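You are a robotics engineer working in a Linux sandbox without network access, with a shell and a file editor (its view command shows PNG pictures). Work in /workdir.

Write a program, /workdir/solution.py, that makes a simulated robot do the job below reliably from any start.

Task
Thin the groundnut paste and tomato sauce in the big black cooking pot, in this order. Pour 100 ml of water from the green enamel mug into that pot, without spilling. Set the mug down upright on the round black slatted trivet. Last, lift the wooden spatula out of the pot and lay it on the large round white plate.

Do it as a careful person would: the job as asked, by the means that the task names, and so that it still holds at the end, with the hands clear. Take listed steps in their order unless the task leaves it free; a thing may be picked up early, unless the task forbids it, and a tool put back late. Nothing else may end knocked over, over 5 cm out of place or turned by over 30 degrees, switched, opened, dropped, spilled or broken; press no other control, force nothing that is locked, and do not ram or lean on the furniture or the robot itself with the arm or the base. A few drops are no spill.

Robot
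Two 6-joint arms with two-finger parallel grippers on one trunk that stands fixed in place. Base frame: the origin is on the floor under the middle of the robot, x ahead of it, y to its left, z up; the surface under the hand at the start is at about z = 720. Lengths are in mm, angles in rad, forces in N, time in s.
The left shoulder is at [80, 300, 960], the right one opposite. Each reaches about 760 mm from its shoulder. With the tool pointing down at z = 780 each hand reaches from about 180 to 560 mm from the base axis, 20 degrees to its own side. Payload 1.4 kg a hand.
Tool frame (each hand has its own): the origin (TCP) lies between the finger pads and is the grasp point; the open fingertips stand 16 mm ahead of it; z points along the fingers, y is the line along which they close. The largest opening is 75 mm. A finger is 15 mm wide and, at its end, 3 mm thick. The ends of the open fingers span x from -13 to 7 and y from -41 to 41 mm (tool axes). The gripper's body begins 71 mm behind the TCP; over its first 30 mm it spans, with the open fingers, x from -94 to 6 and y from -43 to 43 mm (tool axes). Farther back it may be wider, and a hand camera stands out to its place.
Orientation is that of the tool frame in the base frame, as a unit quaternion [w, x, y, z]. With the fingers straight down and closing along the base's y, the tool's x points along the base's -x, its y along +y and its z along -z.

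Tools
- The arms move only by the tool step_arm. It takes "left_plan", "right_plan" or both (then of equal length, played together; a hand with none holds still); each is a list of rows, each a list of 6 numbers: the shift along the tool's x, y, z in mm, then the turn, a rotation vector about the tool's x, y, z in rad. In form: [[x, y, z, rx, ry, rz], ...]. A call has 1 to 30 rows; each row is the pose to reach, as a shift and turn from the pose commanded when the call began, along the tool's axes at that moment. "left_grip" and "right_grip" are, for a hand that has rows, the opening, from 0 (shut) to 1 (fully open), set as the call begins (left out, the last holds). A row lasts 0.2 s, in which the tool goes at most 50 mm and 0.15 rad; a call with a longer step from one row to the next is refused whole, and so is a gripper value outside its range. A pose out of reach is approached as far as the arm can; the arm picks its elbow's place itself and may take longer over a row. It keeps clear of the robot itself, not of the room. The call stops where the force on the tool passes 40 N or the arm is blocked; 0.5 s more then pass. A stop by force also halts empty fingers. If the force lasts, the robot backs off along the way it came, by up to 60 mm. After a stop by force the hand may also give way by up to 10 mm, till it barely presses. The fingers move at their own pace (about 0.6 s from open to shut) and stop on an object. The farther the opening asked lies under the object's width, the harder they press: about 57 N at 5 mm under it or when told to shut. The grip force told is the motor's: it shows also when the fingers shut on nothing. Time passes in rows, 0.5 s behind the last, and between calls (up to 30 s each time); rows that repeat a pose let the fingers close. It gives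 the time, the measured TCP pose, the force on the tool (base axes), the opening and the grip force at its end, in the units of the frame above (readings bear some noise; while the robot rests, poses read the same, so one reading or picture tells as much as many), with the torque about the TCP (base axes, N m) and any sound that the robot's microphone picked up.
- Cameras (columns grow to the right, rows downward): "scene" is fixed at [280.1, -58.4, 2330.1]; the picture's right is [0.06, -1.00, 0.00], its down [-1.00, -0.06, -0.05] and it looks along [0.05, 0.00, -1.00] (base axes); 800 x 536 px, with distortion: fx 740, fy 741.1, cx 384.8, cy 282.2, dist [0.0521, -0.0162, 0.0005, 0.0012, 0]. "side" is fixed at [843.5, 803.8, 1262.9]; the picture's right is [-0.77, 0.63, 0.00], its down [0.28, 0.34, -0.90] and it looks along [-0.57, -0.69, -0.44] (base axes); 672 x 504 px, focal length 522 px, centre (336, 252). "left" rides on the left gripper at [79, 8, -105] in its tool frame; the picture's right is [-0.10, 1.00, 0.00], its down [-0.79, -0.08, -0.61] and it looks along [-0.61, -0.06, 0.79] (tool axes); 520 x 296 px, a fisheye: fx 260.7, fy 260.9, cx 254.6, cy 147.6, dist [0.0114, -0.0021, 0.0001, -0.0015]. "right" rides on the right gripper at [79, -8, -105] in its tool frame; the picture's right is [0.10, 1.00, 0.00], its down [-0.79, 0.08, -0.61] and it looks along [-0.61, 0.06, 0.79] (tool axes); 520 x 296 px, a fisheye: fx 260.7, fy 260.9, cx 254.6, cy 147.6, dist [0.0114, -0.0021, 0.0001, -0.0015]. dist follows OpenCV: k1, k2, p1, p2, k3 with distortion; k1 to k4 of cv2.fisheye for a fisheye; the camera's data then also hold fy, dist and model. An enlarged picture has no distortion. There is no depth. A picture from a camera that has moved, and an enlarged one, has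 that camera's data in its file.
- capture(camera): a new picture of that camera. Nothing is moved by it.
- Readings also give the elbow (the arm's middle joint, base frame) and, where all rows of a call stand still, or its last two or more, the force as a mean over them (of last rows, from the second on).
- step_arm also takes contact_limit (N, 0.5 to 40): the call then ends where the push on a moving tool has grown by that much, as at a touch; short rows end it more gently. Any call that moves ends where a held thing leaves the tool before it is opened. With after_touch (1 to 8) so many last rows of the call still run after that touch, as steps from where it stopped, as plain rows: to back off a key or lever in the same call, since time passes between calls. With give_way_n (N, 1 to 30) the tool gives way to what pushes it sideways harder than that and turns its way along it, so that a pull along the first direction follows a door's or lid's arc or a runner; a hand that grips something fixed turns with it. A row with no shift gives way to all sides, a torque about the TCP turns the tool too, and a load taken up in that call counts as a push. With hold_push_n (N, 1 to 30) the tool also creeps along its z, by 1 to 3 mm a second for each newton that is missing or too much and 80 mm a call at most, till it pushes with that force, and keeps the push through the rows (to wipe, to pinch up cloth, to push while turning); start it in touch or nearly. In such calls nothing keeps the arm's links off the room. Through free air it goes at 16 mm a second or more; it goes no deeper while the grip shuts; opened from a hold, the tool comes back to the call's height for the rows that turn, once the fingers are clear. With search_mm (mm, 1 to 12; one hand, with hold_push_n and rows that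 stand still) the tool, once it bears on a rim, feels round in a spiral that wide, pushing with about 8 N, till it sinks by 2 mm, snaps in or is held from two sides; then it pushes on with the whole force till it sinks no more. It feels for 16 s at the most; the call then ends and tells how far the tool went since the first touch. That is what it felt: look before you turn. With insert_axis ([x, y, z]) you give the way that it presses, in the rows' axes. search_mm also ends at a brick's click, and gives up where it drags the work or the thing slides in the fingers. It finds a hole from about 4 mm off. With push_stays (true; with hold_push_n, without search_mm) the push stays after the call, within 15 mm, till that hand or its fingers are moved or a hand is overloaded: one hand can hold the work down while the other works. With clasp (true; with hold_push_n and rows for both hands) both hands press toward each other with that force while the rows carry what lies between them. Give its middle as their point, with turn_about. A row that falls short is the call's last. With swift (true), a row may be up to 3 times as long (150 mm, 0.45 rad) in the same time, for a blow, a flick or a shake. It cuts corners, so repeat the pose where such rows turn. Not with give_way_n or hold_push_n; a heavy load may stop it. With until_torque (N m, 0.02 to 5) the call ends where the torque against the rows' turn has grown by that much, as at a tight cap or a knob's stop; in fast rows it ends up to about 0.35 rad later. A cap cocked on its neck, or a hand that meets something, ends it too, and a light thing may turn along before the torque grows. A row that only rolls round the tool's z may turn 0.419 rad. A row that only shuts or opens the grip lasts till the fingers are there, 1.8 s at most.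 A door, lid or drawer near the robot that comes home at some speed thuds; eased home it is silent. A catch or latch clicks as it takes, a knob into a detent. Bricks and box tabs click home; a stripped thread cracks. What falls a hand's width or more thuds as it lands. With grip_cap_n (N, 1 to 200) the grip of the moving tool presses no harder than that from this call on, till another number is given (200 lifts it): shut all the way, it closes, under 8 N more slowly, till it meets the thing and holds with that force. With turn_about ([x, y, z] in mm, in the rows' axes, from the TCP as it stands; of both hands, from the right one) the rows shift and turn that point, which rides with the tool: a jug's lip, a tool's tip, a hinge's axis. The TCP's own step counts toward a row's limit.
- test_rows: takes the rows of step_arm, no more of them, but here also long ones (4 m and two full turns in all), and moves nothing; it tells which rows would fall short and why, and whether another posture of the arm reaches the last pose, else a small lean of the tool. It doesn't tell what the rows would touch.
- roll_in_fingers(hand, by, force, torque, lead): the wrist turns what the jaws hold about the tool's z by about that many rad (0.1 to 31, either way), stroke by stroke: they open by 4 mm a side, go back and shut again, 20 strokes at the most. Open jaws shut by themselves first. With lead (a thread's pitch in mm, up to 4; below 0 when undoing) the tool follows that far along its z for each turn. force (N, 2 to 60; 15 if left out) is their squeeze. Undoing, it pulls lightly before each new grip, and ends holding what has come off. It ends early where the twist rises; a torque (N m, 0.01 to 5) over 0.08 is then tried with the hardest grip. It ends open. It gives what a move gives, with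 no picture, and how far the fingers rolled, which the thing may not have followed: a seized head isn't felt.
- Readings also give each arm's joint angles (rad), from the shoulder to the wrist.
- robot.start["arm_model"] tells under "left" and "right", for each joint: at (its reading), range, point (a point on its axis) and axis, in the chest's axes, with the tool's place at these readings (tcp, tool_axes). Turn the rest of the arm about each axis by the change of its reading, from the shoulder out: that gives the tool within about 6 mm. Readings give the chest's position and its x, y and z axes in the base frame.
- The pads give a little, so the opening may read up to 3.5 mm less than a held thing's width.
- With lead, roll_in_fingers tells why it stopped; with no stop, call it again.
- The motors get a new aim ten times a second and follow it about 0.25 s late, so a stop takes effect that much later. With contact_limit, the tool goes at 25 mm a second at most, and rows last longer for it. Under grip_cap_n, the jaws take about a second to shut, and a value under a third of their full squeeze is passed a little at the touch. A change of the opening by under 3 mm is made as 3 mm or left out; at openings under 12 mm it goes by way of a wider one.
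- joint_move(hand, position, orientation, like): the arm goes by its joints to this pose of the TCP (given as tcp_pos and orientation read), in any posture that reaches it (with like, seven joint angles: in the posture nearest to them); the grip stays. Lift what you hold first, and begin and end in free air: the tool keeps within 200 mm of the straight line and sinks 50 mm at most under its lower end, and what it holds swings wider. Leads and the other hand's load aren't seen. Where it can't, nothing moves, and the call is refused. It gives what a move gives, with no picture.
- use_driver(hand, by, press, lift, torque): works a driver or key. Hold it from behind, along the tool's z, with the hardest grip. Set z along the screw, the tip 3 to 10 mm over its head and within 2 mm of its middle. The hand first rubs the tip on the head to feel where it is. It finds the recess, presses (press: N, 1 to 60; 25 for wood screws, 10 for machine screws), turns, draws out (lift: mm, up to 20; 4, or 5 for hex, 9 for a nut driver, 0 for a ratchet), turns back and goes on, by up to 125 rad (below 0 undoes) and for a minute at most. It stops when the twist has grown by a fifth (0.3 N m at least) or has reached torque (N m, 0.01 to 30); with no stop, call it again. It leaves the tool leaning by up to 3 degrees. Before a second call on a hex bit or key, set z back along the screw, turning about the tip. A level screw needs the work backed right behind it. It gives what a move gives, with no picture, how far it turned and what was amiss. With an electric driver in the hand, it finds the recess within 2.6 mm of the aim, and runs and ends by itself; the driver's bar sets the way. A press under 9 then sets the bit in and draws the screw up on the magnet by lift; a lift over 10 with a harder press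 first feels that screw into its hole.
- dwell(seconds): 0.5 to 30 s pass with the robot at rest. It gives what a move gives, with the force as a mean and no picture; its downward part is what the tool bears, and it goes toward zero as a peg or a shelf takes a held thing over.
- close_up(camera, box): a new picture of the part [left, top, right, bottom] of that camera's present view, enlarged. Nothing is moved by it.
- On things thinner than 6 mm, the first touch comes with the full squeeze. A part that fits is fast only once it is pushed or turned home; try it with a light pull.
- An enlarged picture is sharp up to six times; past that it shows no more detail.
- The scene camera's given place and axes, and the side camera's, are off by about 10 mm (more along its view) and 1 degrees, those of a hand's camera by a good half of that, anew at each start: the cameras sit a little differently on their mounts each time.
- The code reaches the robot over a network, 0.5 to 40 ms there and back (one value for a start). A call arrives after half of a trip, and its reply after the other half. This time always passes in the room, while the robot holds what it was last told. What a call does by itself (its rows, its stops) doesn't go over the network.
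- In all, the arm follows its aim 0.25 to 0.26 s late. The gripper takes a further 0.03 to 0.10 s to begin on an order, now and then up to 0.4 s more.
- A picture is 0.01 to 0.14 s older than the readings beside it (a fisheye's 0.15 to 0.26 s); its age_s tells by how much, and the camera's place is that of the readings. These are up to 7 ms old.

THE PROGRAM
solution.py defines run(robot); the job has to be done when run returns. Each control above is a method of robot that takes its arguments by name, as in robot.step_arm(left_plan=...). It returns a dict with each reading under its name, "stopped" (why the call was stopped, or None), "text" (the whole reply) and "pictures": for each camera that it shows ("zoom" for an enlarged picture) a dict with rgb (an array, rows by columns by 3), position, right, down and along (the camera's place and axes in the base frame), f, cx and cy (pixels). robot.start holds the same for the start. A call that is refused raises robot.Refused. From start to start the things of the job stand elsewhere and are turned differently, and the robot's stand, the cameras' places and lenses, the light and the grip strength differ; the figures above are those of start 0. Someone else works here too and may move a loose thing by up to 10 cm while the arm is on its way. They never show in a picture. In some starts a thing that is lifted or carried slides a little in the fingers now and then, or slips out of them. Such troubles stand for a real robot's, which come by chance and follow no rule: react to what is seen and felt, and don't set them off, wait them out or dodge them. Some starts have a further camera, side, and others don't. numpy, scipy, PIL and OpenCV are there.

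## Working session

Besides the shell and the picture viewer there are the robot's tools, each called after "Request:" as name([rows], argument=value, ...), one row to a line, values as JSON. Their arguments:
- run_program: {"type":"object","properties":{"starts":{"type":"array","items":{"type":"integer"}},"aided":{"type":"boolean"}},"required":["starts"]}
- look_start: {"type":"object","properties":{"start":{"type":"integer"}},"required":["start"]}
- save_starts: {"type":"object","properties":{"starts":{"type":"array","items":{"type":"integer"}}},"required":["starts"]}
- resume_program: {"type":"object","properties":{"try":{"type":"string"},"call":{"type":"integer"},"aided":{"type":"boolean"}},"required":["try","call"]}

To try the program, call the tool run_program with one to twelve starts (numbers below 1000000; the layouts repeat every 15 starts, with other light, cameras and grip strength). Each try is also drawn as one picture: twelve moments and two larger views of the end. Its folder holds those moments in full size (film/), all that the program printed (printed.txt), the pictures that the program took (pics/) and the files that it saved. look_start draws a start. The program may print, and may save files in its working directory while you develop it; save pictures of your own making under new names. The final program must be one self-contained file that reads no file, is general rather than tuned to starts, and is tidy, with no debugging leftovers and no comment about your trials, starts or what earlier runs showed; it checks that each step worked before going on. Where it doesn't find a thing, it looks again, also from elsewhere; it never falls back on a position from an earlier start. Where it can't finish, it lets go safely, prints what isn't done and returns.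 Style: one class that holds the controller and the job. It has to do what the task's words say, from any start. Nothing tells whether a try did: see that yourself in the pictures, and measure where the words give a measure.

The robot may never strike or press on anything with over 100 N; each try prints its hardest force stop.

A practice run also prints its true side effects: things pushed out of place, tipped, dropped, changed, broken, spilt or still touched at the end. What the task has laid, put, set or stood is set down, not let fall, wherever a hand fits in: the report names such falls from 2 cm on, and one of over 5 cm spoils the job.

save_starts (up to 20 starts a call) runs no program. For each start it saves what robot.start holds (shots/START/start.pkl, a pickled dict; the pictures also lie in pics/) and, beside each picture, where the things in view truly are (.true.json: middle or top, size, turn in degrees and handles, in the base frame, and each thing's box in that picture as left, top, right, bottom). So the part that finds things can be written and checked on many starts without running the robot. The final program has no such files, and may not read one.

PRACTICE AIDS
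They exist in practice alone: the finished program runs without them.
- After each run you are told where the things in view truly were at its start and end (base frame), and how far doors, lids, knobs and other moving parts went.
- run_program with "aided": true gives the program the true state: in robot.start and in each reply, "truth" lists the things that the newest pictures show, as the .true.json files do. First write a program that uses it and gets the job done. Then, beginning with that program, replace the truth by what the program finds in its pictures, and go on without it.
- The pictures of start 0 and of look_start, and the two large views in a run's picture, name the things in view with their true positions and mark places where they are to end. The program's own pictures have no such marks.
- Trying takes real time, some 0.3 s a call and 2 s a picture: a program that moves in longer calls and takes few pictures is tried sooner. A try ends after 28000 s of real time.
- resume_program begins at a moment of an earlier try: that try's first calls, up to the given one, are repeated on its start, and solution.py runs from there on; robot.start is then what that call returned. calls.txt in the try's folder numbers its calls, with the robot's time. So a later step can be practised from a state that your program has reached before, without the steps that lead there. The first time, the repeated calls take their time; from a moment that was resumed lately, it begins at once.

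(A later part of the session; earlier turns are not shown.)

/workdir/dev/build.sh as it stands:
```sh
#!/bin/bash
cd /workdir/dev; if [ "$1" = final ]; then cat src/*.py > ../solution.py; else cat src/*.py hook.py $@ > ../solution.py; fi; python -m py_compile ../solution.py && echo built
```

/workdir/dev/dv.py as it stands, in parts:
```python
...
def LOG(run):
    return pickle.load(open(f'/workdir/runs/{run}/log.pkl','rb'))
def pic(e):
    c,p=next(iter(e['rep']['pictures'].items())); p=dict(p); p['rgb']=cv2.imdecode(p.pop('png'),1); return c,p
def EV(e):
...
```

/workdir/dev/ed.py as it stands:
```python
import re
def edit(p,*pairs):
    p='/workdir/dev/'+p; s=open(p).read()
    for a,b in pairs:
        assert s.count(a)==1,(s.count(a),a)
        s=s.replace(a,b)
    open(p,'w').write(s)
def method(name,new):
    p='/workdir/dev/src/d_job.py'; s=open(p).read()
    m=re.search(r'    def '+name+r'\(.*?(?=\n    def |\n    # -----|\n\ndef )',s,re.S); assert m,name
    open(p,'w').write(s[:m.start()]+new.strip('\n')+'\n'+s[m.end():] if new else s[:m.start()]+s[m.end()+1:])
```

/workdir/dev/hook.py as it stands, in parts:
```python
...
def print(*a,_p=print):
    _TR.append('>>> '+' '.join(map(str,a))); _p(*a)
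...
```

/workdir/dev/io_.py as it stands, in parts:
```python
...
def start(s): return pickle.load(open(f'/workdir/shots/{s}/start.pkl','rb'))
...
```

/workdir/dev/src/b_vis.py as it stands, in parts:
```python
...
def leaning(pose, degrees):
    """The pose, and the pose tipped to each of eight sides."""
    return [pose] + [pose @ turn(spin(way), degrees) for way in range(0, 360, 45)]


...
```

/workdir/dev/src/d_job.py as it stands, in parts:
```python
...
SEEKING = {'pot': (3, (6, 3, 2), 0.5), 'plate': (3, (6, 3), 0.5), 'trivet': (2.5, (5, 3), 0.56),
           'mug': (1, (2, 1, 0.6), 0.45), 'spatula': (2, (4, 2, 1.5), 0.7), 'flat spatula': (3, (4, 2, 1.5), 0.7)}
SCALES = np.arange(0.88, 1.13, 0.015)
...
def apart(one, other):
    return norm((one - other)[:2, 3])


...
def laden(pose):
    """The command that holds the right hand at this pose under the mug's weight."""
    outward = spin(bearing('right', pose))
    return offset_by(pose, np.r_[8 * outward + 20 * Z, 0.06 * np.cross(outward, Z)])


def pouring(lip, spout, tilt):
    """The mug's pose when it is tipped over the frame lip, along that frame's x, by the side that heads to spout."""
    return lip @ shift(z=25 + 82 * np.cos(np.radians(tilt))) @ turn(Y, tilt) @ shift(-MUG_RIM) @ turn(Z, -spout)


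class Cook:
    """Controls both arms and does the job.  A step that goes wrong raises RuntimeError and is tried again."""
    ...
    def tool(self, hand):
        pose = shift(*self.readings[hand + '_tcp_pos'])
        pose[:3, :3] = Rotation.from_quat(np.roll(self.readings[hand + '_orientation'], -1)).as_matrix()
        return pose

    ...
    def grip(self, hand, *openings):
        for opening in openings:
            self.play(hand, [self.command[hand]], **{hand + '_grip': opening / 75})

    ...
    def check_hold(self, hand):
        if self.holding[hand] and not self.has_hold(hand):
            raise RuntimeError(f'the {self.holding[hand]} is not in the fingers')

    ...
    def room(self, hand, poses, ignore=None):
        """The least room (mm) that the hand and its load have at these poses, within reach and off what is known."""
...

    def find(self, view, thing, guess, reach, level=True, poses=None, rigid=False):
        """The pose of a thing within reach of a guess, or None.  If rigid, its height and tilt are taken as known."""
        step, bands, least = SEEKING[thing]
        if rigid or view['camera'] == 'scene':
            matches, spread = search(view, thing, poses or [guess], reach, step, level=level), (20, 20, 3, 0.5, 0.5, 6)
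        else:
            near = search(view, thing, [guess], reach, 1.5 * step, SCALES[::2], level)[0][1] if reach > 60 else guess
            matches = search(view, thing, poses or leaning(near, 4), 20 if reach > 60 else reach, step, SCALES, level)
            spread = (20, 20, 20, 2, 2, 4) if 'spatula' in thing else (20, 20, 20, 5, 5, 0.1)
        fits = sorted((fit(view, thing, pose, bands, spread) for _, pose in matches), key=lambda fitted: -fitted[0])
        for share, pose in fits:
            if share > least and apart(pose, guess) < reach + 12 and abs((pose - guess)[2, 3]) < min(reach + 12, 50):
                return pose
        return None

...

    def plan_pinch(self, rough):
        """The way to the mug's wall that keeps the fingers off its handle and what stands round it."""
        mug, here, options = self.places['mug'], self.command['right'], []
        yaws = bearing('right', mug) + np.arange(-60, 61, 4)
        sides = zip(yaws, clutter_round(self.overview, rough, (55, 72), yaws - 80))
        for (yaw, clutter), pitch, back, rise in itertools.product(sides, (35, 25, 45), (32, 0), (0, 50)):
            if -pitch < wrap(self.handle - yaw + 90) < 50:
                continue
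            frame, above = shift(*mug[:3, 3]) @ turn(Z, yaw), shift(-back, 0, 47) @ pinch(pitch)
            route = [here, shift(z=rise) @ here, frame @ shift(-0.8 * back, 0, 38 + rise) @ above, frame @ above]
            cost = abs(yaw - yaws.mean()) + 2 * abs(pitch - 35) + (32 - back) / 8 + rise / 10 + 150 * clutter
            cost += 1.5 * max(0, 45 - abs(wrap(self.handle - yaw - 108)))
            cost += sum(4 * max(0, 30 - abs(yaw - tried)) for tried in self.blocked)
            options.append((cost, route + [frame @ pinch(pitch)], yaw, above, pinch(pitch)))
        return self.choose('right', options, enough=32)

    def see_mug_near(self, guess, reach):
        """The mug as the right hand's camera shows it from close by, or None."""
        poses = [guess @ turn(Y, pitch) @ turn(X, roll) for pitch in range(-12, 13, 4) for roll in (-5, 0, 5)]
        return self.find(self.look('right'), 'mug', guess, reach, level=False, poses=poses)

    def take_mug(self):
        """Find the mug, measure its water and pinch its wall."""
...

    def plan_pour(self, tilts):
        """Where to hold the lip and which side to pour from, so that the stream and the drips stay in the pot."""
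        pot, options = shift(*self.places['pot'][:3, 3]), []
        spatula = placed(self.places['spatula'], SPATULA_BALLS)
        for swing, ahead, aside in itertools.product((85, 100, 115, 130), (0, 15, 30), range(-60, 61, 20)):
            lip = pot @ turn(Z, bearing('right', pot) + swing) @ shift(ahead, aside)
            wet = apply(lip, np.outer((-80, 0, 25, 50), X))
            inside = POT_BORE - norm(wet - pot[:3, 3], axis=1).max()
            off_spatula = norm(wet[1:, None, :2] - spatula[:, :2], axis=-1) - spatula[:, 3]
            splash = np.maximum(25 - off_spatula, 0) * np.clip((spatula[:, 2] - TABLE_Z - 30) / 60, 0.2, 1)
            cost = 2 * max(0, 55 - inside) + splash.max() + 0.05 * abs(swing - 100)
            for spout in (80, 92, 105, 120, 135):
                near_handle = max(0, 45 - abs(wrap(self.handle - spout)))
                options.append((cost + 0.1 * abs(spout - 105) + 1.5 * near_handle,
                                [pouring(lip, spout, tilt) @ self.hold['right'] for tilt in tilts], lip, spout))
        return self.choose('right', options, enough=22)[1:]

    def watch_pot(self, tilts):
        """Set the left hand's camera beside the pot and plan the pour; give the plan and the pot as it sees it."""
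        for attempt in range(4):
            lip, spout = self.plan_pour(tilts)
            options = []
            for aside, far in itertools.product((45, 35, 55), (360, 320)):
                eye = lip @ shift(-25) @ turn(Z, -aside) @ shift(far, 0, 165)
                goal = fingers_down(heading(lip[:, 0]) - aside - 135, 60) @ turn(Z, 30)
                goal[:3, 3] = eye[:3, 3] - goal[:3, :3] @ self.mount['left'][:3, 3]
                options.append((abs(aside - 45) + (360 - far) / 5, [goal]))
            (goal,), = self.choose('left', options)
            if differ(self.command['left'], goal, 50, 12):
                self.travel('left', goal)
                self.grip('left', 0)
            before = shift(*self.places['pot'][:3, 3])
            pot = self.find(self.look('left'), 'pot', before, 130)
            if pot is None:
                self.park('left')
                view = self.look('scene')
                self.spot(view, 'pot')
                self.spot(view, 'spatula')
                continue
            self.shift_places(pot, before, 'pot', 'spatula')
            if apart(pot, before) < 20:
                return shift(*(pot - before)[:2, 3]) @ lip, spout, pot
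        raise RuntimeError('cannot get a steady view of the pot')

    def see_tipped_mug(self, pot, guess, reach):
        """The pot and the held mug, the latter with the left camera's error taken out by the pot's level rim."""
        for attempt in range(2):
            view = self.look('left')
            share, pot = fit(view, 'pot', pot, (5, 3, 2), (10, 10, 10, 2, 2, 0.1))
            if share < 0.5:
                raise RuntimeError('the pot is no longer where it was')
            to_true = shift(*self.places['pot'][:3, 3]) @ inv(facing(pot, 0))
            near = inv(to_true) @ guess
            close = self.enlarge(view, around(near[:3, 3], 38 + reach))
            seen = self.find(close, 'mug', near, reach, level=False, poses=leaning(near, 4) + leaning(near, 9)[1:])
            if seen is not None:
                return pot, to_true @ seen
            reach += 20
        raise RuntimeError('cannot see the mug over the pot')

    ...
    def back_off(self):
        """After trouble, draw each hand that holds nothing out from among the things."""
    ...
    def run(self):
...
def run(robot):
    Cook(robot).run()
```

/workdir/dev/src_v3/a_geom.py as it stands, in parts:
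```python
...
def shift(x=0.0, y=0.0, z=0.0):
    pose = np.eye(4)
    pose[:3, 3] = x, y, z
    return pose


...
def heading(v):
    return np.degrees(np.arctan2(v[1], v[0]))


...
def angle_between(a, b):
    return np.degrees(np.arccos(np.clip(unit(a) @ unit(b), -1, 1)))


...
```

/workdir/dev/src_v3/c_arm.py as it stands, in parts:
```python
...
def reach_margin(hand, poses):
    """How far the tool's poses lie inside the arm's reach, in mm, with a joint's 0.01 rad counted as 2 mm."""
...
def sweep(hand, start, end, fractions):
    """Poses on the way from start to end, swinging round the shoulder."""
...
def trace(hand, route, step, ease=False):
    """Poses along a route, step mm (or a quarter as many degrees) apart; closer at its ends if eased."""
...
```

Request:
run_program(starts=[105,106,107,108,110,112])

```text
start 105: the program ran to its end; ended at 158 s after 104 calls; force stops 0; side effects: none; picture: runs/013_start105/film.png
truly, at the start (base frame, mm): enamel mug middle [461.0, -278.0, 760.0], turned 17.0 degrees; black cooking pot middle [480.0, 18.0, 780.0], turned 180.0 degrees; trivet top [341.0, -513.0, 738.0], turned -13.0 degrees; wooden spatula middle [420.0, -55.0, 816.0], turned 64.0 degrees; dinner plate middle [366.0, 333.0, 732.0], turned -87.0 degrees; front left ring knob middle [617.0, -255.0, 767.0], turned to 0.0 degrees (shut 0.0, open 160.0); back left ring knob middle [617.0, -365.0, 767.0], turned to 0.0 degrees (shut 0.0, open 160.0); trivet middle [341.0, -513.0, 729.0], turned -13.0 degrees; groundnut bowl middle [625.0, 308.0, 754.0], turned 180.0 degrees; kitchen scale tare button middle [589.0, 448.0, 739.0], slid to -0.0 (shut 0.0, open 2.0); milk jug middle [615.0, 143.0, 770.0], turned -80.0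 degrees; plastic jug middle [670.0, -423.0, 937.0], turned -4.0 degrees; back right ring knob middle [617.0, -500.0, 767.0], turned to 0.0 degrees (shut 0.0, open 160.0); left table drawer middle [484.0, 483.0, 616.0], slid to 0.0 (shut 0.0, open 320.0); groundnut paste middle [533.0, -22.0, 743.0]; large burner cap middle [758.0, -299.0, 830.0], turned -180.0 degrees
truly, at the end (base frame, mm): enamel mug middle [357.0, -512.0, 778.0], turned -33.0 degrees; black cooking pot middle [480.0, 18.0, 780.0], turned 180.0 degrees; trivet top [341.0, -513.0, 738.0], turned -13.0 degrees; wooden spatula middle [362.0, 334.0, 748.0], turned 27.0 degrees; dinner plate middle [366.0, 333.0, 732.0], turned -87.0 degrees; trivet middle [341.0, -513.0, 729.0], turned -13.0 degrees
truly, parts that move: front left ring knob turns from 0 (shut) to 160 (open) degrees: 0 at the start, 0 to 0 on the way, 0 at the end; back left ring knob turns from 0 (shut) to 160 (open) degrees: 0 at the start, 0 to 0 on the way, 0 at the end; kitchen scale tare button slides from 0 (shut) to 2 (open) mm: -0 at the start, -0 to -0 on the way, -0 at the end; back right ring knob turns from 0 (shut) to 160 (open) degrees: 0 at the start, 0 to 0 on the way, 0 at the end; left table drawer slides from 0 (shut) to 320 (open) mm: 0 at the start, 0 to 0 on the way, 0 at the end; front right ring knob turns from 0 (shut) to 160 (open) degrees: 0 at the start, 0 to 0 on the way, 0 at the end; right table drawer slides from 0 (shut) to 320 (open) mm: -0 at the start, -0 to -0 on the way, -0 at the end
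About 95 ml of water went into the pot.
The job is done.

start 106: the program ran to its end; ended at 183 s after 126 calls; force stops 0; side effects: none; picture: runs/013_start106/film.png
truly, at the start (base frame, mm): enamel mug middle [414.0, -266.0, 760.0], turned 174.0 degrees; black cooking pot middle [480.0, 101.0, 780.0], turned 180.0 degrees; trivet top [352.0, -481.0, 738.0], turned -27.0 degrees; wooden spatula middle [420.0, 28.0, 816.0], turned 64.0 degrees; dinner plate middle [410.0, 401.0, 732.0], turned 180.0 degrees; trivet middle [352.0, -481.0, 729.0], turned -27.0 degrees; front left ring knob middle [617.0, -255.0, 767.0], turned to 0.0 degrees (shut 0.0, open 160.0); back left ring knob middle [617.0, -365.0, 767.0], turned to 0.0 degrees (shut 0.0, open 160.0); milk jug middle [615.0, 226.0, 770.0], turned -80.0 degrees; groundnut bowl middle [625.0, 391.0, 754.0], turned 180.0 degrees; plastic jug middle [670.0, -423.0, 937.0], turned -4.0 degrees; groundnut paste middle [533.0, 61.0, 743.0]; back right ring knob middle [617.0, -500.0, 767.0], turned to 0.0 degrees (shut 0.0, open 160.0); kitchen scale tare button middle [589.0, 531.0, 739.0], slid to -0.0 (shut 0.0, open 2.0); large burner cap middle [758.0, -299.0, 830.0], turned -180.0 degrees; salt dish middle [735.0, 221.0, 743.0], turned 180.0 degrees
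truly, at the end (base frame, mm): enamel mug middle [348.0, -487.0, 778.0], turned -171.0 degrees; black cooking pot middle [480.0, 101.0, 780.0], turned 180.0 degrees; trivet top [352.0, -481.0, 738.0], turned -27.0 degrees; wooden spatula middle [409.0, 403.0, 748.0], turned 68.0 degrees; dinner plate middle [410.0, 401.0, 732.0], turned 180.0 degrees; trivet middle [352.0, -481.0, 729.0], turned -27.0 degrees
truly, parts that move: front left ring knob turns from 0 (shut) to 160 (open) degrees: 0 at the start, 0 to 0 on the way, 0 at the end; back left ring knob turns from 0 (shut) to 160 (open) degrees: 0 at the start, 0 to 0 on the way, 0 at the end; back right ring knob turns from 0 (shut) to 160 (open) degrees: 0 at the start, 0 to 0 on the way, 0 at the end; kitchen scale tare button slides from 0 (shut) to 2 (open) mm: -0 at the start, -0 to -0 on the way, -0 at the end; front right ring knob turns from 0 (shut) to 160 (open) degrees: 0 at the start, 0 to 0 on the way, 0 at the end
Trouble: the trivet is no longer where it was.
About 104 ml of water went into the pot.
The job is done.

start 107: the program ran to its end; ended at 191 s after 125 calls; force stops 0; side effects: none; picture: runs/013_start107/film.png
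truly, at the start (base frame, mm): enamel mug middle [429.0, -110.0, 760.0], turned -170.0 degrees; black cooking pot middle [480.0, 187.0, 780.0], turned 180.0 degrees; trivet top [380.0, -336.0, 738.0], turned 15.0 degrees; wooden spatula middle [420.0, 114.0, 816.0], turned 64.0 degrees; dinner plate middle [410.0, 487.0, 732.0], turned 180.0 degrees; trivet middle [380.0, -336.0, 729.0], turned 15.0 degrees; groundnut paste middle [533.0, 147.0, 743.0]; milk jug middle [615.0, 312.0, 770.0], turned -80.0 degrees; back left ring knob middle [617.0, -265.0, 767.0], turned to 0.0 degrees (shut 0.0, open 160.0); back right ring knob middle [617.0, -400.0, 767.0], turned to 0.0 degrees (shut 0.0, open 160.0); plastic jug middle [670.0, -323.0, 937.0], turned -4.0 degrees; front left ring knob middle [617.0, -155.0, 767.0], turned to 0.0 degrees (shut 0.0, open 160.0); groundnut bowl middle [625.0, 477.0, 754.0], turned 180.0 degrees; front right ring knob middle [617.0, -510.0, 767.0], turned to 0.0 degrees (shut 0.0, open 160.0); salt dish middle [735.0, 307.0, 743.0], turned 180.0 degrees; large burner cap middle [758.0, -199.0, 830.0], turned -180.0 degrees
truly, at the end (base frame, mm): enamel mug middle [355.0, -327.0, 778.0], turned 155.0 degrees; black cooking pot middle [480.0, 187.0, 780.0], turned 180.0 degrees; trivet top [380.0, -336.0, 738.0], turned 15.0 degrees; wooden spatula middle [418.0, 491.0, 748.0], turned 53.0 degrees; dinner plate middle [410.0, 487.0, 732.0], turned -180.0 degrees; milk jug middle [615.0, 312.0, 770.0], turned -80.0 degrees; groundnut bowl middle [625.0, 477.0, 754.0], turned 180.0 degrees; trivet middle [380.0, -336.0, 729.0], turned 15.0 degrees; groundnut paste middle [533.0, 147.0, 743.0]; kitchen scale tare button middle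 [589.0, 617.0, 739.0], slid to -0.0 (shut 0.0, open 2.0)
truly, parts that move: back left ring knob turns from 0 (shut) to 160 (open) degrees: 0 at the start, 0 to 0 on the way, 0 at the end; back right ring knob turns from 0 (shut) to 160 (open) degrees: 0 at the start, 0 to 0 on the way, 0 at the end; front left ring knob turns from 0 (shut) to 160 (open) degrees: 0 at the start, 0 to 0 on the way, 0 at the end; front right ring knob turns from 0 (shut) to 160 (open) degrees: 0 at the start, 0 to 0 on the way, 0 at the end; kitchen scale tare button slides from 0 (shut) to 2 (open) mm: -0 at the start, -0 to -0 on the way, -0 at the end; right table drawer slides from 0 (shut) to 320 (open) mm: -0 at the start, -0 to -0 on the way, -0 at the end
About 97 ml of water went into the pot.
The job is done.

start 108: the program ran to its end; ended at 165 s after 110 calls; force stops 0; side effects: none; picture: runs/013_start108/film.png
truly, at the start (base frame, mm): enamel mug middle [405.0, -264.0, 760.0], turned 180.0 degrees; black cooking pot middle [430.0, 16.0, 780.0], turned 180.0 degrees; trivet top [460.0, -508.0, 738.0], turned 109.0 degrees; wooden spatula middle [370.0, -57.0, 816.0], turned 64.0 degrees; dinner plate middle [336.0, 423.0, 732.0], turned 89.0 degrees; front left ring knob middle [567.0, -255.0, 767.0], turned to 0.0 degrees (shut 0.0, open 160.0); back left ring knob middle [567.0, -365.0, 767.0], turned to 0.0 degrees (shut 0.0, open 160.0); groundnut bowl middle [575.0, 306.0, 754.0], turned 180.0 degrees; kitchen scale tare button middle [539.0, 446.0, 739.0], slid to -0.0 (shut 0.0, open 2.0); milk jug middle [565.0, 141.0, 770.0], turned -80.0 degrees; plastic jug middle [620.0, -423.0, 937.0], turned -4.0 degrees; trivet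 middle [460.0, -508.0, 729.0], turned 109.0 degrees; back right ring knob middle [567.0, -500.0, 767.0], turned to 0.0 degrees (shut 0.0, open 160.0); large burner cap middle [708.0, -299.0, 830.0], turned -180.0 degrees; groundnut paste middle [483.0, -24.0, 743.0]; left table drawer middle [434.0, 483.0, 616.0], slid to 0.0 (shut 0.0, open 320.0)
truly, at the end (base frame, mm): enamel mug middle [443.0, -489.0, 778.0], turned 139.0 degrees; black cooking pot middle [430.0, 16.0, 780.0], turned 180.0 degrees; trivet top [460.0, -508.0, 738.0], turned 109.0 degrees; wooden spatula middle [338.0, 427.0, 748.0], turned 56.0 degrees; dinner plate middle [336.0, 423.0, 732.0], turned 89.0 degrees; trivet middle [460.0, -508.0, 729.0], turned 109.0 degrees; kitchen scale tare button middle [539.0, 446.0, 739.0], slid to -0.0 (shut 0.0, open 2.0)
truly, parts that move: front left ring knob turns from 0 (shut) to 160 (open) degrees: 0 at the start, 0 to 0 on the way, 0 at the end; back left ring knob turns from 0 (shut) to 160 (open) degrees: 0 at the start, 0 to 0 on the way, 0 at the end; kitchen scale tare button slides from 0 (shut) to 2 (open) mm: -0 at the start, -0 to -0 on the way, -0 at the end; back right ring knob turns from 0 (shut) to 160 (open) degrees: 0 at the start, 0 to 0 on the way, 0 at the end; left table drawer slides from 0 (shut) to 320 (open) mm: 0 at the start, 0 to 0 on the way, 0 at the end; front right ring knob turns from 0 (shut) to 160 (open) degrees: 0 at the start, 0 to 0 on the way, 0 at the end
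About 95 ml of water went into the pot.
The job is done.

start 110: the program ran to its end; ended at 161 s after 107 calls; force stops 0; side effects: none; picture: runs/013_start110/film.png
truly, at the start (base frame, mm): enamel mug middle [344.0, -189.0, 760.0], turned 56.0 degrees; black cooking pot middle [430.0, 136.0, 780.0], turned 180.0 degrees; trivet top [462.0, -429.0, 738.0], turned -52.0 degrees; wooden spatula middle [370.0, 63.0, 816.0], turned 64.0 degrees; dinner plate middle [360.0, 436.0, 732.0], turned 180.0 degrees; trivet middle [462.0, -429.0, 729.0], turned -52.0 degrees; back left ring knob middle [567.0, -315.0, 767.0], turned to 0.0 degrees (shut 0.0, open 160.0); milk jug middle [565.0, 261.0, 770.0], turned -80.0 degrees; front left ring knob middle [567.0, -205.0, 767.0], turned to 0.0 degrees (shut 0.0, open 160.0); plastic jug middle [620.0, -373.0, 937.0], turned -4.0 degrees; back right ring knob middle [567.0, -450.0, 767.0], turned to 0.0 degrees (shut 0.0, open 160.0); groundnut bowl middle [575.0, 426.0, 754.0], turned 180.0 degrees; groundnut paste middle [483.0, 96.0, 743.0]; large burner cap middle [708.0, -249.0, 830.0], turned -180.0 degrees; salt dish middle [685.0, 256.0, 743.0], turned 180.0 degrees; front right ring knob middle [567.0, -560.0, 767.0], turned to 0.0 degrees (shut 0.0, open 160.0)
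truly, at the end (base frame, mm): enamel mug middle [479.0, -427.0, 778.0], turned 10.0 degrees; black cooking pot middle [430.0, 136.0, 780.0], turned 180.0 degrees; trivet top [462.0, -429.0, 738.0], turned -52.0 degrees; wooden spatula middle [359.0, 437.0, 748.0], turned 56.0 degrees; dinner plate middle [360.0, 436.0, 732.0], turned 180.0 degrees; trivet middle [462.0, -429.0, 729.0], turned -52.0 degrees; front right ring knob middle [567.0, -560.0, 767.0], turned to 0.0 degrees (shut 0.0, open 160.0); kitchen scale tare button middle [539.0, 566.0, 739.0], slid to -0.0 (shut 0.0, open 2.0); back right ring knob middle [567.0, -450.0, 767.0], turned to 0.0 degrees (shut 0.0, open 160.0)
truly, parts that move: back left ring knob turns from 0 (shut) to 160 (open) degrees: 0 at the start, 0 to 0 on the way, 0 at the end; front left ring knob turns from 0 (shut) to 160 (open) degrees: 0 at the start, 0 to 0 on the way, 0 at the end; back right ring knob turns from 0 (shut) to 160 (open) degrees: 0 at the start, 0 to 0 on the way, 0 at the end; front right ring knob turns from 0 (shut) to 160 (open) degrees: 0 at the start, 0 to 0 on the way, 0 at the end; kitchen scale tare button slides from 0 (shut) to 2 (open) mm: -0 at the start, -0 to -0 on the way, -0 at the end
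About 100 ml of water went into the pot.
The job is done.

start 112: the program ran to its end; ended at 189 s after 127 calls; force stops 0; side effects: none; picture: runs/013_start112/film.png
truly, at the start (base frame, mm): enamel mug middle [623.0, -237.0, 760.0], turned -88.0 degrees; black cooking pot middle [530.0, 38.0, 780.0], turned 180.0 degrees; trivet top [512.0, -491.0, 738.0], turned 99.0 degrees; wooden spatula middle [470.0, -35.0, 816.0], turned 64.0 degrees; dinner plate middle [434.0, 353.0, 732.0], turned 173.0 degrees; trivet middle [512.0, -491.0, 729.0], turned 99.0 degrees; front left ring knob middle [667.0, -255.0, 767.0], turned to 0.0 degrees (shut 0.0, open 160.0); back left ring knob middle [667.0, -365.0, 767.0], turned to 0.0 degrees (shut 0.0, open 160.0); groundnut bowl middle [675.0, 328.0, 754.0], turned 180.0 degrees; milk jug middle [665.0, 163.0, 770.0], turned -80.0 degrees; kitchen scale tare button middle [639.0, 468.0, 739.0], slid to -0.0 (shut 0.0, open 2.0); plastic jug middle [720.0, -423.0, 937.0], turned -4.0 degrees; back right ring knob middle [667.0, -500.0, 767.0], turned to 0.0 degrees (shut 0.0, open 160.0); groundnut paste middle [583.0, -2.0, 743.0]; large burner cap middle [808.0, -299.0, 830.0], turned -180.0 degrees; kitchen scale middle [725.0, 523.0, 729.0], turned -90.0 degrees
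truly, at the end (base frame, mm): enamel mug middle [506.0, -511.0, 778.0], turned -74.0 degrees; black cooking pot middle [530.0, 38.0, 780.0], turned 180.0 degrees; trivet top [512.0, -491.0, 738.0], turned 99.0 degrees; wooden spatula middle [438.0, 356.0, 748.0], turned 41.0 degrees; dinner plate middle [434.0, 353.0, 732.0], turned 173.0 degrees; trivet middle [512.0, -491.0, 729.0], turned 99.0 degrees
truly, parts that move: front left ring knob turns from 0 (shut) to 160 (open) degrees: 0 at the start, 0 to 0 on the way, -0 at the end; back left ring knob turns from 0 (shut) to 160 (open) degrees: 0 at the start, 0 to 0 on the way, 0 at the end; kitchen scale tare button slides from 0 (shut) to 2 (open) mm: -0 at the start, -0 to -0 on the way, -0 at the end; back right ring knob turns from 0 (shut) to 160 (open) degrees: 0 at the start, 0 to 0 on the way, 0 at the end; front right ring knob turns from 0 (shut) to 160 (open) degrees: 0 at the start, 0 to 0 on the way, 0 at the end; right table drawer slides from 0 (shut) to 320 (open) mm: -0 at the start, -0 to -0 on the way, -0 at the end
Trouble: the right hand finds no clear way.
About 102 ml of water went into the pot.
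The job is done.
```

```bash
cd /workdir/dev; for s in 106 112; do echo == $s; grep -B9 -A4 ">>> Trouble" ../runs/013_start$s/trace.txt | cut -c1-160; done; for r in ../runs/013*; do echo $r $(awk '/water /&&!/>>>/{printf "w%s(%s) ",$3,$2} /TILT/{t=t" "$2} END{print t}' $r/trace.txt | sed 's/@[-0-9]*//g'); done
```

```text
== 106
59 t90.7 set_mug_down/sight_trivet/carry r n3 p[ 319.1 -407.   903.8] F[-3.2  1.2 -3.5] o7.3 g50.4  
60 set_mug_down/sight_trivet capture right 
      fit trivet 1.00 [ 359.5 -484.1  734.7] tilt 2.5@80 yaw 0 moved 7.2
61 set_mug_down/check_pinch/see_mug_near capture right 
      fit mug 0.68 [ 335.5 -370.1  914.4] tilt 21.4@-23 yaw -11 moved 4.6
62 t94.2 set_mug_down/carry r n10 p[ 330.7 -511.5  853.1] F[ 3.4 -2.2 -0.8] o7.3 g51.5  
63 t95.7 set_mug_down/steer r n5 p[ 327.5 -511.6  833.2] F[0.5 0.3 0.9] o7.3 g50.6  
64 set_mug_down/check_unmoved capture right 
      fit trivet 0.50 [ 346.1 -489.2  731.7] tilt 2.9@76 yaw -8 moved 14.7 NOT FOUND
>>> Trouble: the trivet is no longer where it was.
65 t96.8 back_off/wait l n3 p[ 521.4  360.4 1003. ] F[-0.8 -0.1  0.3] o0.0 g36.6  
66 t97.9 back_off/wait r n3 p[ 327.4 -511.6  833.1] F[0.1 0.1 0.6] o7.3 g50.8  
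67 set_mug_down/sight_trivet capture scene 
      fit trivet 0.83 [ 358.2 -477.5  736. ] tilt 0.3@98 yaw -7 moved 228.6
== 112
19 t29.5 take_mug/steer r n9 p[ 597.3 -246.4  791.9] F[-3.2 -0.2  1.4] o41.9 g0.1  
20 t30.8 take_mug/steer r n4 p[ 594.5 -248.4  784.5] F[ 0.  -0.5  2. ] o41.9 g0.1  
21 t31.7 take_mug/grip r n1 p[ 594.3 -248.5  784.2] F[-2.4 -0.2  1.4] o18.0 g0.4  
22 t32.6 take_mug/grip r n1 p[ 594.1 -243.1  784.1] F[-0.4  0.8  1.4] o7.0 g52.0  
23 t37.7 watch_pot/travel/carry l n22 p[ 507.7  299.  1007.4] F[-4.4 -1.  -1.5] o75.1 g0.0  
24 t38.8 pour/watch_pot/grip l n1 p[ 508.5  299.1 1008.7] F[ 0.  -1.5 -1.1] o0.0 g35.2  
25 pour/watch_pot capture left 
      fit pot 0.94 [535.   40.3 833.4] tilt 3.3@-127 yaw -0 moved 8.7
26 t41.5 pour/lift_mug/carry r n9 p[ 585.8 -249.1  798.3] F[ 3.3  0.7 -5. ] o7.0 g51.3  
>>> Trouble: the right hand finds no clear way.
27 t42.7 back_off/wait l n3 p[ 508.6  299.2 1008.7] F[-1.1 -0.7 -0.6] o0.0 g36.0  
28 t43.8 back_off/wait r n3 p[ 585.9 -249.2  798.5] F[ 3.1  1.  -4.5] o7.0 g51.2  
29 pour/watch_pot capture left 
      fit pot 0.93 [534.6  40.5 833.5] tilt 3.3@-126 yaw -0 moved 2.6
../runs/013_start105 w41.4(0.083) w61.4(0.093) 31.83 44.71 58.59 65.57 66.60 66.63
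../runs/013_start106 w40.8(0.093) w62.6(0.104) 23.40 23.70 36.58 36.99 50.97 63.07 65.63 66.41 66.41
../runs/013_start107 w45.8(0.081) w66.2(0.080) 27.85 28.16 41.41 54.93 67.66 71.11 71.46 72.55 72.57
../runs/013_start108 w44.6(0.080) w64.6(0.096) 28.91 29.31 42.34 56.12 66.83 69.85 70.52 70.52
../runs/013_start110 w40.0(0.088) w61.0(0.090) 27.77 41.46 55.19 63.17 64.87 65.95 65.96
../runs/013_start112 w47.2(0.089) w68.6(0.133) 23.20 22.50 22.54 36.43 51.03 66.65 72.85 76.22 76.16
```

View /workdir/runs/013_start105/film.png

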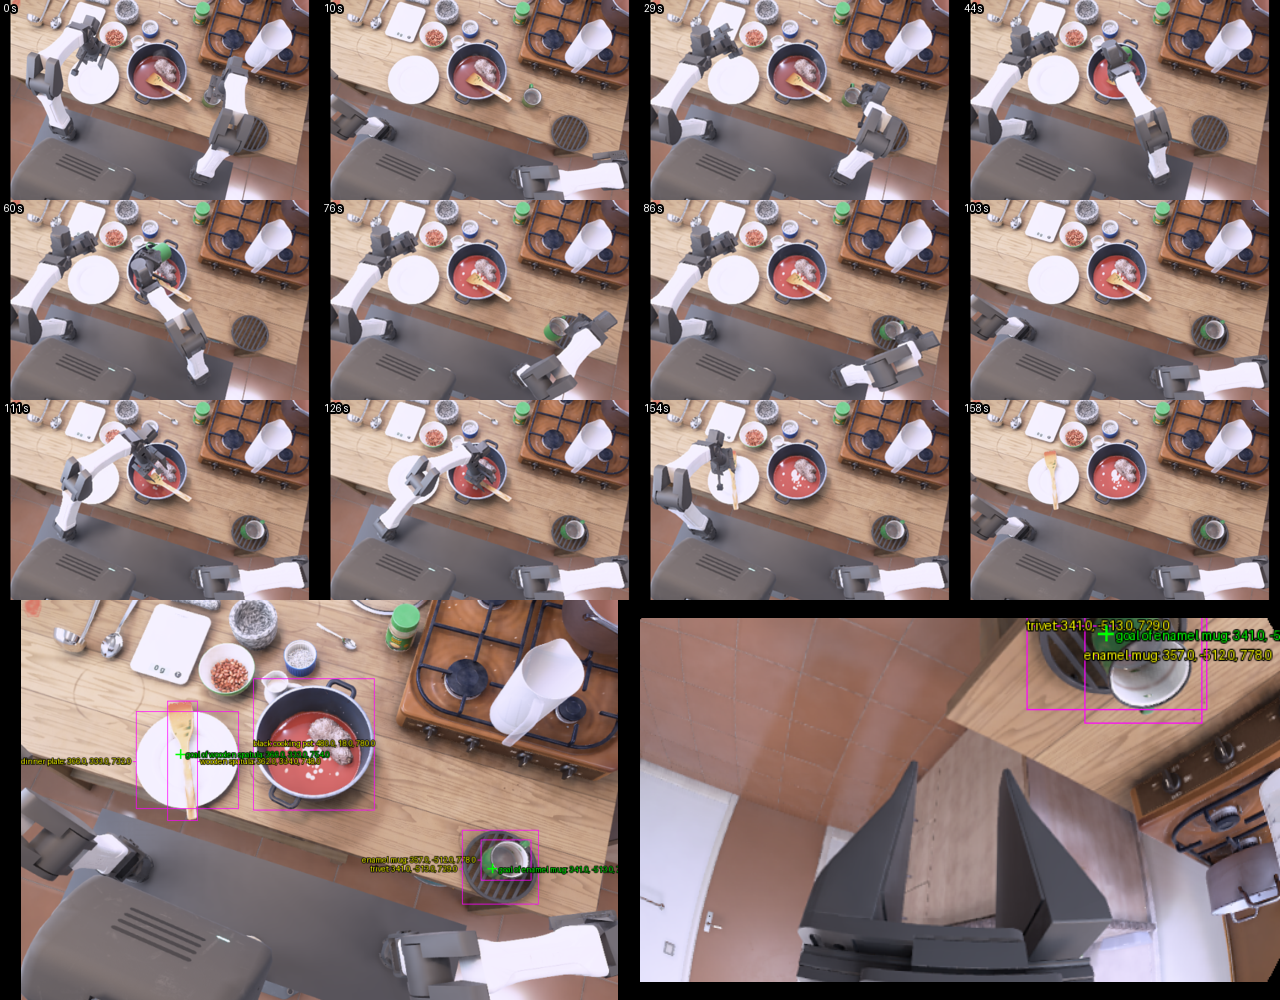

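```bash
cd /workdir/dev; cat > t_rep.py <<'EOF'
# replay a logged run through the present source, as long as the calls match
from dv import *
import dv
class Stop(BaseException): pass
class Rep:
    Refused=ZeroDivisionError
    def __init__(s,run,upto=10**9): s.L=LOG(run); s.i=0; s.upto=upto; s.start=s.rep(s.L[0])
    def rep(s,e):
        d=dict(e['rep']); d['pictures']={c:dict({k:v for k,v in p.items() if k!='png'},rgb=cv2.imdecode(p['png'],1)) for c,p in d['pictures'].items()}; return d
    def __getattr__(s,name):
        def call(**kw):
            s.i+=1
            if s.i>=len(s.L) or s.i>s.upto or s.L[s.i]['name']!=name: raise Stop(s.i,name)
            return s.rep(s.L[s.i])
        return call
def replay(run,upto=10**9,cls=None):
    r=Rep(run,upto); c=(cls or Cook)(r)
    try: c.run()
    except Stop as e: print('stopped at',e)
    return c
if __name__=='__main__':
    class C(Cook):
        def choose(s,h,o,ignore=None,enough=28):
            try: return Cook.choose(s,h,o,ignore,enough)
            except RuntimeError:
                print('here',s.room(h,s.command[h][None]),reach_margin(h,s.command[h]),reach_margin(h,s.tool(h)))
                for x in sorted(o,key=lambda x:x[0])[:3]: print('     ',[(p[:3,3].astype(int).tolist(),round(s.room(h,p[None],ignore)),round(float(reach_margin(h,laden(p))))) for p in trace(h,x[1],60)])
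                raise
    replay(sys.argv[1],int(sys.argv[2]),C)
EOF
python t_rep.py 013_start112 27
```

```text
here 36.48023277454773 129.75371624316483 133.76026239944508
      [([594, -251, 835], 29, 118), ([603, -254, 873], 52, 80), ([612, -258, 911], 26, 26), ([621, -258, 947], -37, -37), ([623, -203, 952], -29, -29), ([619, -147, 957], -22, -22), ([609, -91, 962], -15, -15), ([594, -36, 966], -8, -8), ([573, 18, 971], -2, -2)]
      [([584, -253, 836], 22, 138), ([583, -258, 873], 44, 117), ([582, -262, 911], 76, 81), ([582, -263, 947], 32, 32), ([592, -210, 952], 26, 26), ([596, -155, 957], 20, 20), ([595, -98, 962], 13, 13), ([587, -39, 966], 6, 6), ([573, 18, 971], -2, -2)]
      [([594, -251, 843], 28, 114), ([603, -254, 888], 57, 69), ([612, -258, 933], 8, 8), ([621, -259, 976], -65, -65), ([623, -203, 975], -52, -52), ([619, -147, 974], -39, -39), ([609, -91, 973], -26, -26), ([594, -36, 972], -14, -14), ([573, 18, 971], -2, -2)]
Trouble: the right hand finds no clear way.
stopped at (28, 'step_arm')
```

```bash
cd /workdir/dev; cat > e3.py <<'EOF'
from ed import *
edit('src/d_job.py',
("""                options.append((cost + 0.1 * abs(spout - 105) + 1.5 * near_handle,
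                                [pouring(lip, spout, tilt) @ self.hold['right'] for tilt in tilts], lip, spout))
""","""                route = [pouring(lip, spout, tilt) @ self.hold['right'] for tilt in tilts]
                route[0] = shift(z=12) @ route[0]
                options.append((cost + 0.1 * abs(spout - 105) + 1.5 * near_handle, route, lip, spout))
"""),
("""        for attempt in range(4):
            lip, spout = self.plan_pour(tilts)""","""        for _ in range(5):
            lip, spout = self.plan_pour(tilts)"""),
("""            if apart(pot, before) < 20:
                return shift(*(pot - before)[:2, 3]) @ lip, spout, pot
""","""            if apart(pot, before) < 6:
                return lip, spout, pot
"""))
EOF
python e3.py; cat > t_r2.py <<'EOF'
from t_rep import *
class C(Cook):
    def choose(s,h,o,ignore=None,enough=28):
        c=Cook.choose(s,h,o,ignore,enough); nm=sys._getframe(1).f_code.co_name; r=c[0]
        k=[x[0] for x in o if x[1] is r][0]
        print(nm,'cost',round(k),'room',[round(s.room(h,p[None],ignore)) for p in r],'reach',[round(float(reach_margin(h,laden(p) if s.holding[h] else p))) for p in r], (round(c[1]),round(180-angle_between(c[3][:3,2],Z))) if nm=='plan_pinch' else ((c[1][:2,3]-s.places['pot'][:2,3]).round(),round(heading(c[1][:,0])),c[2]) if nm=='plan_pour' else '')
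        return c
replay(sys.argv[1],int(sys.argv[2]),C)
EOF
python t_r2.py 013_start112 27 | tail -7
```

```text
plan_pour cost 6 room [24, 71, 75, 47] reach [24, 71, 103, 63] (array([-22.,  21.]), 136, 120)
watch_pot cost 0 room [158] reach [158] 
travel cost 5 room [108, 108, 108, 158] reach [108, 108, 108, 158] 
plan_pour cost 7 room [31, 72, 60, 47] reach [31, 112, 153, 122] (array([-26.,  15.]), 151, 120)
watch_pot cost 0 room [189] reach [195] 
travel cost 0 room [158, 189] reach [158, 195] 
stopped at (28, 'capture')
```

```bash
cd /workdir/dev; grep -n ">>>\|fit mug\|handle\|water" ../runs/012_start13/trace.txt | cut -c1-130 | sed -n 1,60p
```

```text
15:      fit mug 0.99 [ 535.6 -273.4  810.3] tilt 0.4@56 yaw 3 moved 12.1
16:      handle 0.98 9
19:      fit mug 0.96 [ 520.7 -255.3  796.7] tilt 1.2@96 yaw 0 moved 27.2
21:      fit mug 0.87 [ 521.7 -254.5  796.1] tilt 0.5@118 yaw 0 moved 1.4
22:      water 0.087 47.6
26:      fit mug 0.88 [ 521.4 -253.1  795.9] tilt 0.4@-139 yaw 6 moved 1.5
32:      fit mug 0.71 [ 523.9 -255.6  820.2] tilt 5.4@-84 yaw 5 moved 5.4
38:>>> Trouble: stopped in row 7 (right hand): the held thing left the tool; the commanded pose is now the measured one.
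48:      fit mug 0.28 [ 577.  -333.1  796.6] tilt 0.1@-119 yaw 1 moved 2.0 NOT FOUND
50:      fit mug 0.15 [638.3 165.1 800.2] tilt 0.1@17 yaw 4 moved 2.3 NOT FOUND
55:      fit mug 0.29 [ 577.4 -332.6  797.9] tilt 0.2@64 yaw 8 moved 1.1 NOT FOUND
60:      fit mug 0.42 [ 785.6 -215.3  804.3] tilt 5.0@57 yaw -0 moved 15.8 NOT FOUND
62:      fit mug 0.31 [ 598.5 -308.5  751.9] tilt 6.6@-93 yaw -0 moved 79.6 NOT FOUND
64:      fit mug 0.39 [ 804.1 -219.6  791.9] tilt 3.5@-166 yaw -0 moved 13.9 NOT FOUND
69:      fit mug 0.51 [778.4 -51.5 766.1] tilt 4.5@76 yaw -0 moved 87.2 NOT FOUND
74:      fit mug 0.32 [ 560.6 -315.1  784.1] tilt 4.2@-70 yaw 0 moved 23.3 NOT FOUND
76:      fit mug 0.45 [ 757.7 -221.5  821.3] tilt 7.8@-76 yaw 0 moved 62.3 NOT FOUND
78:      fit mug 0.41 [ 761.1 -120.2  793.5] tilt 5.6@-114 yaw -0 moved 22.7 NOT FOUND
83:      fit mug 0.43 [559.4 293.8 799.7] tilt 7.8@2 yaw -0 moved 6.5 NOT FOUND
85:      fit mug 0.46 [ 588.1 -412.   773.9] tilt 3.7@142 yaw 0 moved 93.1 NOT FOUND
86:>>> Trouble: cannot find the mug.
95:      fit mug 0.30 [ 577.7 -332.6  799.1] tilt 0.1@82 yaw 5 moved 1.2 NOT FOUND
100:      fit mug 0.33 [ 577.6 -333.8  792.5] tilt 0.2@-156 yaw 9 moved 6.3 NOT FOUND
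102:      fit mug 0.17 [637.9 165.5 797.9] tilt 0.2@96 yaw 3 moved 1.2 NOT FOUND
104:      fit mug 0.17 [638.2 165.1 799.8] tilt 0.1@-42 yaw 1 moved 2.0 NOT FOUND
109:      fit mug 0.34 [ 589.1 -311.2  761.3] tilt 3.7@-41 yaw 0 moved 65.0 NOT FOUND
111:      fit mug 0.42 [ 893.4 -195.8  763.1] tilt 5.8@-10 yaw 0 moved 103.3 NOT FOUND
113:      fit mug 0.41 [ 796.4 -211.5  796. ] tilt 4.0@164 yaw -0 moved 2.9 NOT FOUND
118:      fit mug 0.52 [777.1 -51.1 766.2] tilt 4.6@77 yaw -0 moved 86.0 NOT FOUND
123:      fit mug 0.31 [ 568.2 -317.2  775.1] tilt 5.1@109 yaw -0 moved 35.1 NOT FOUND
125:      fit mug 0.41 [ 743.3 -209.7  825.6] tilt 3.6@121 yaw 0 moved 75.8 NOT FOUND
127:      fit mug 0.45 [ 806.1 -105.4  778.9] tilt 6.1@71 yaw -0 moved 38.8 NOT FOUND
132:      fit mug 0.46 [552.3 290.8 807.1] tilt 7.8@29 yaw -0 moved 10.5
133:      handle 0.97 64
134:>>> Trouble: the right hand finds no clear way.
143:      fit mug 0.37 [ 576.4 -332.7  798.2] tilt 0.1@128 yaw 4 moved 1.1 NOT FOUND
148:      fit mug 0.33 [ 576.9 -332.9  797.3] tilt 0.2@67 yaw 10 moved 1.3 NOT FOUND
150:      fit mug 0.15 [638.1 165.2 799.2] tilt 0.1@-17 yaw 3 moved 1.5 NOT FOUND
155:      fit mug 0.33 [ 600.6 -307.4  749.6] tilt 8.0@-104 yaw -0 moved 81.6 NOT FOUND
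157:      fit mug 0.43 [ 815.7 -214.8  787.7] tilt 4.1@-164 yaw -0 moved 22.9 NOT FOUND
162:      fit mug 0.49 [782.8 -53.7 763.8] tilt 5.2@72 yaw -0 moved 91.4 NOT FOUND
167:      fit mug 0.31 [ 570.6 -318.1  774.1] tilt 4.4@-118 yaw -0 moved 37.6 NOT FOUND
169:      fit mug 0.47 [ 875.4 -220.   767.8] tilt 6.9@-153 yaw -0 moved 70.2 NOT FOUND
171:      fit mug 0.45 [ 749.6 -119.2  797. ] tilt 5.6@-153 yaw -0 moved 12.2
172:      handle 0.82 -5
173:>>> Trouble: the right hand finds no clear way.
182:      fit mug 0.33 [ 577.4 -333.2  795.9] tilt 0.1@-67 yaw 1 moved 2.6 NOT FOUND
187:      fit mug 0.30 [ 576.5 -332.8  797.8] tilt 0.1@-98 yaw -1 moved 1.2 NOT FOUND
192:      fit mug 0.34 [ 599.1 -308.8  751.3] tilt 7.0@-99 yaw -0 moved 79.2 NOT FOUND
194:      fit mug 0.41 [ 824.6 -213.8  783.4] tilt 5.2@155 yaw 0 moved 29.9 NOT FOUND
199:      fit mug 0.54 [776.8 -49.8 767. ] tilt 4.9@74 yaw -0 moved 83.7 NOT FOUND
204:      fit mug 0.31 [ 573.5 -319.1  775.3] tilt 3.3@-55 yaw 0 moved 39.3 NOT FOUND
206:      fit mug 0.43 [ 879.4 -220.6  766.8] tilt 6.6@-159 yaw -0 moved 71.5 NOT FOUND
208:      fit mug 0.40 [800.6 -80.3 773. ] tilt 7.3@-46 yaw 0 moved 66.3 NOT FOUND
213:      fit mug 0.47 [549.3 290.6 809.5] tilt 7.8@29 yaw -0 moved 12.4
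214:      handle 0.96 63
215:>>> Trouble: the right hand finds no clear way.
224:      fit mug 0.29 [ 577.1 -332.4  798.7] tilt 0.3@84 yaw 13 moved 1.2 NOT FOUND
229:      fit mug 0.33 [ 577.5 -332.9  797.4] tilt 0.1@116 yaw 7 moved 1.3 NOT FOUND
234:      fit mug 0.33 [ 588.8 -310.8  760.6] tilt 3.8@-44 yaw 0 moved 65.3 NOT FOUND
```

```bash
cd /workdir/dev; for r in ../runs/013* ../runs/012* ../runs/009* ../runs/008*; do echo -n "$(grep -B1 '^      handle' $r/trace.txt | awk '/fit mug/{printf "%s ",$3}')| "; done; echo;  for r in ../runs/013* ../runs/012*; do echo -n "$(grep -A1 'inspect_mug capture' $r/trace.txt | awk '/fit mug/{printf "%s ",$3}')| "; done; echo; for r in ../runs/013* ../runs/012*; do echo -n "$(grep -B1 'TILT' $r/trace.txt | awk '/fit mug/{printf "%s ",$3}')| "; done
```

```text
0.99 0.94 | 1.00 0.97 | 0.98 0.94 | 1.00 0.93 | 0.96 0.93 | 0.97 0.94 | 0.99 0.96 | 1.00 0.96 | 0.99 0.46 0.45 0.47 0.46 | 0.96 0.94 | 0.98 0.93 | 0.98 0.99 0.98 | 0.96 0.94 | 0.99 0.94 | 1.00 1.00 0.94 | 0.99 0.92 | 0.98 0.93 | 0.98 0.99 0.99 | 0.99 0.98 | 0.97 0.93 | 1.00 0.97 | 0.99 0.97 0.99 0.95 | 1.00 0.96 0.99 | 
1.00 0.97 | 1.00 0.98 | 1.00 0.97 | 1.00 0.91 | 1.00 0.92 | 0.94 0.96 | 0.99 0.97 | 0.98 0.90 | 0.96 | 0.94 0.97 | 0.94 0.98 | 0.94 0.92 0.96 | 0.95 0.97 | 
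0.85 0.77 0.74 0.72 0.74 0.75 | 0.79 0.70 0.71 0.71 0.71 0.71 0.71 0.75 0.73 | 0.81 0.73 0.75 0.73 0.73 0.74 0.74 0.76 0.77 | 0.81 0.69 0.69 0.68 0.68 0.71 0.72 0.71 | 0.83 0.67 0.70 0.69 0.73 0.73 0.74 | 0.82 0.74 0.76 0.75 0.70 0.67 0.72 0.71 0.72 | 0.84 0.70 0.68 0.70 0.72 0.70 | 0.80 0.71 0.65 0.66 0.70 0.73 0.72 | | 0.80 0.77 0.74 0.70 0.71 0.72 0.72 0.71 0.71 | 0.86 0.72 0.71 0.73 0.75 0.77 | 0.85 0.71 0.72 0.67 0.75 0.73 | 0.84 0.76 0.74 0.71 0.71 0.75 0.74 | 
```

```bash
cd /workdir/dev; cat > e4.py <<'EOF'
from ed import *
edit('src/d_job.py',
("'mug': (1, (2, 1, 0.6), 0.45)","'mug': (1, (2, 1, 0.6), 0.7)"),
('''level=True, poses=None, rigid=False):
        """The pose of a thing within reach of a guess, or None.  If rigid, its height and tilt are taken as known."""
''','''level=True, poses=None, rigid=False, hidden=0.0):
        """The pose of a thing within reach of a guess, or None.

        If rigid, its height and tilt are taken as known; hidden is the share of its outline that a hand may hide.
        """
'''),
("""            if share > least and apart(pose, guess) < reach + 12 and abs((pose - guess)[2, 3]) < min(reach + 12, 50):
                return pose
""","""            in_reach = apart(pose, guess) < reach + 12 and abs((pose - guess)[2, 3]) < min(reach + 12, 50)
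            if in_reach and share > least - hidden:
                return pose
"""),
("reach, level=False, poses=poses)\n\n    def take_mug","reach, level=False, poses=poses, hidden=0.25)\n\n    def take_mug"),
("""            seen = self.find(close, 'mug', near, reach, level=False, poses=leaning(near, 4) + leaning(near, 9)[1:])
""","""            poses = leaning(near, 4) + leaning(near, 9)[1:]
            seen = self.find(close, 'mug', near, reach, level=False, poses=poses, hidden=0.25)
"""))
method('persist','''
    def persist(self, step, tries=8):
        """Try a step till it works or meets the same trouble a third time; tell whether it worked."""
        troubles = []
        while len(troubles) < tries and troubles.count(troubles[-1] if troubles else None) < 3:
            try:
                if troubles:
                    self.back_off()
                step()
                return True
            except (RuntimeError, self.robot.Refused) as trouble:
                troubles.append(str(trouble))
                print(f'Trouble: {trouble}.')
        return False
''')
EOF
python e4.py
cat > x_spat.py <<'EOF'

# ======== fault tests of the spatula step (practice only)
_POT={(480,18):0,(480,101):1,(480,187):2,(430,16):3,(480,148):4,(430,136):5,(530,18):6,(530,38):7,(489,110):8,(480,136):9,(480,114):10,(480,204):11,(480,121):12,(480,35):13,(480,118):14}
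_FAULT={0:'lift',1:'mid',2:'plate',3:'mid',4:'shift1',5:'shift2',6:'lift',7:'mid',8:'plate',9:'mid',10:'mid',11:'mid',12:'early',13:'early',14:'late'}
def _run(self):
    p=[t for t in self.robot.start['truth'] if t['name']=='black cooking pot'][0]['centre']; f=[_FAULT[_POT[round(p[0]),round(p[1])]]]; print('fault',f)
    mv=self.move
    def drop(): f[0]=None; self.grip('left',48); self.grip('left',0); self.check_hold('left')
    def move(hand,route,step=32):
        nm=_sys._getframe(1).f_code.co_name
        if nm=='sight_plate':
            if f[0]=='lift': drop()
            if f[0]=='early': mv(hand,[sweep(hand,self.command[hand],route[0],[.7])[0]],step); drop()
            if f[0]=='mid': mv(hand,[route[0],sweep(hand,*route,[.4])[0]],step); drop()
            if f[0]=='late': mv(hand,[route[0],sweep(hand,*route,[.7])[0]],step); drop()
            if f[0]=='plate': mv(hand,route,step); drop()
        mv(hand,route,step)
    self.move=move
    sp=self.sight_plate
    def sight():
        if f[0]=='shift1': f[0]=None; self.places['plate']=shift(-40,90)@self.places['plate']
        w=sp()
        if f[0]=='shift2': f[0]=None; self.places['plate']=shift(-30,60)@self.places['plate']
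        return w
    self.sight_plate=sight
    ok=self.persist(self.get_ready) and self.persist(self.lay_spatula)
    if not ok: self.persist(self.let_go,2)
    print('laid',ok)
Cook.run=_run
EOF
./build.sh x_spat.py
```

```text
built
```

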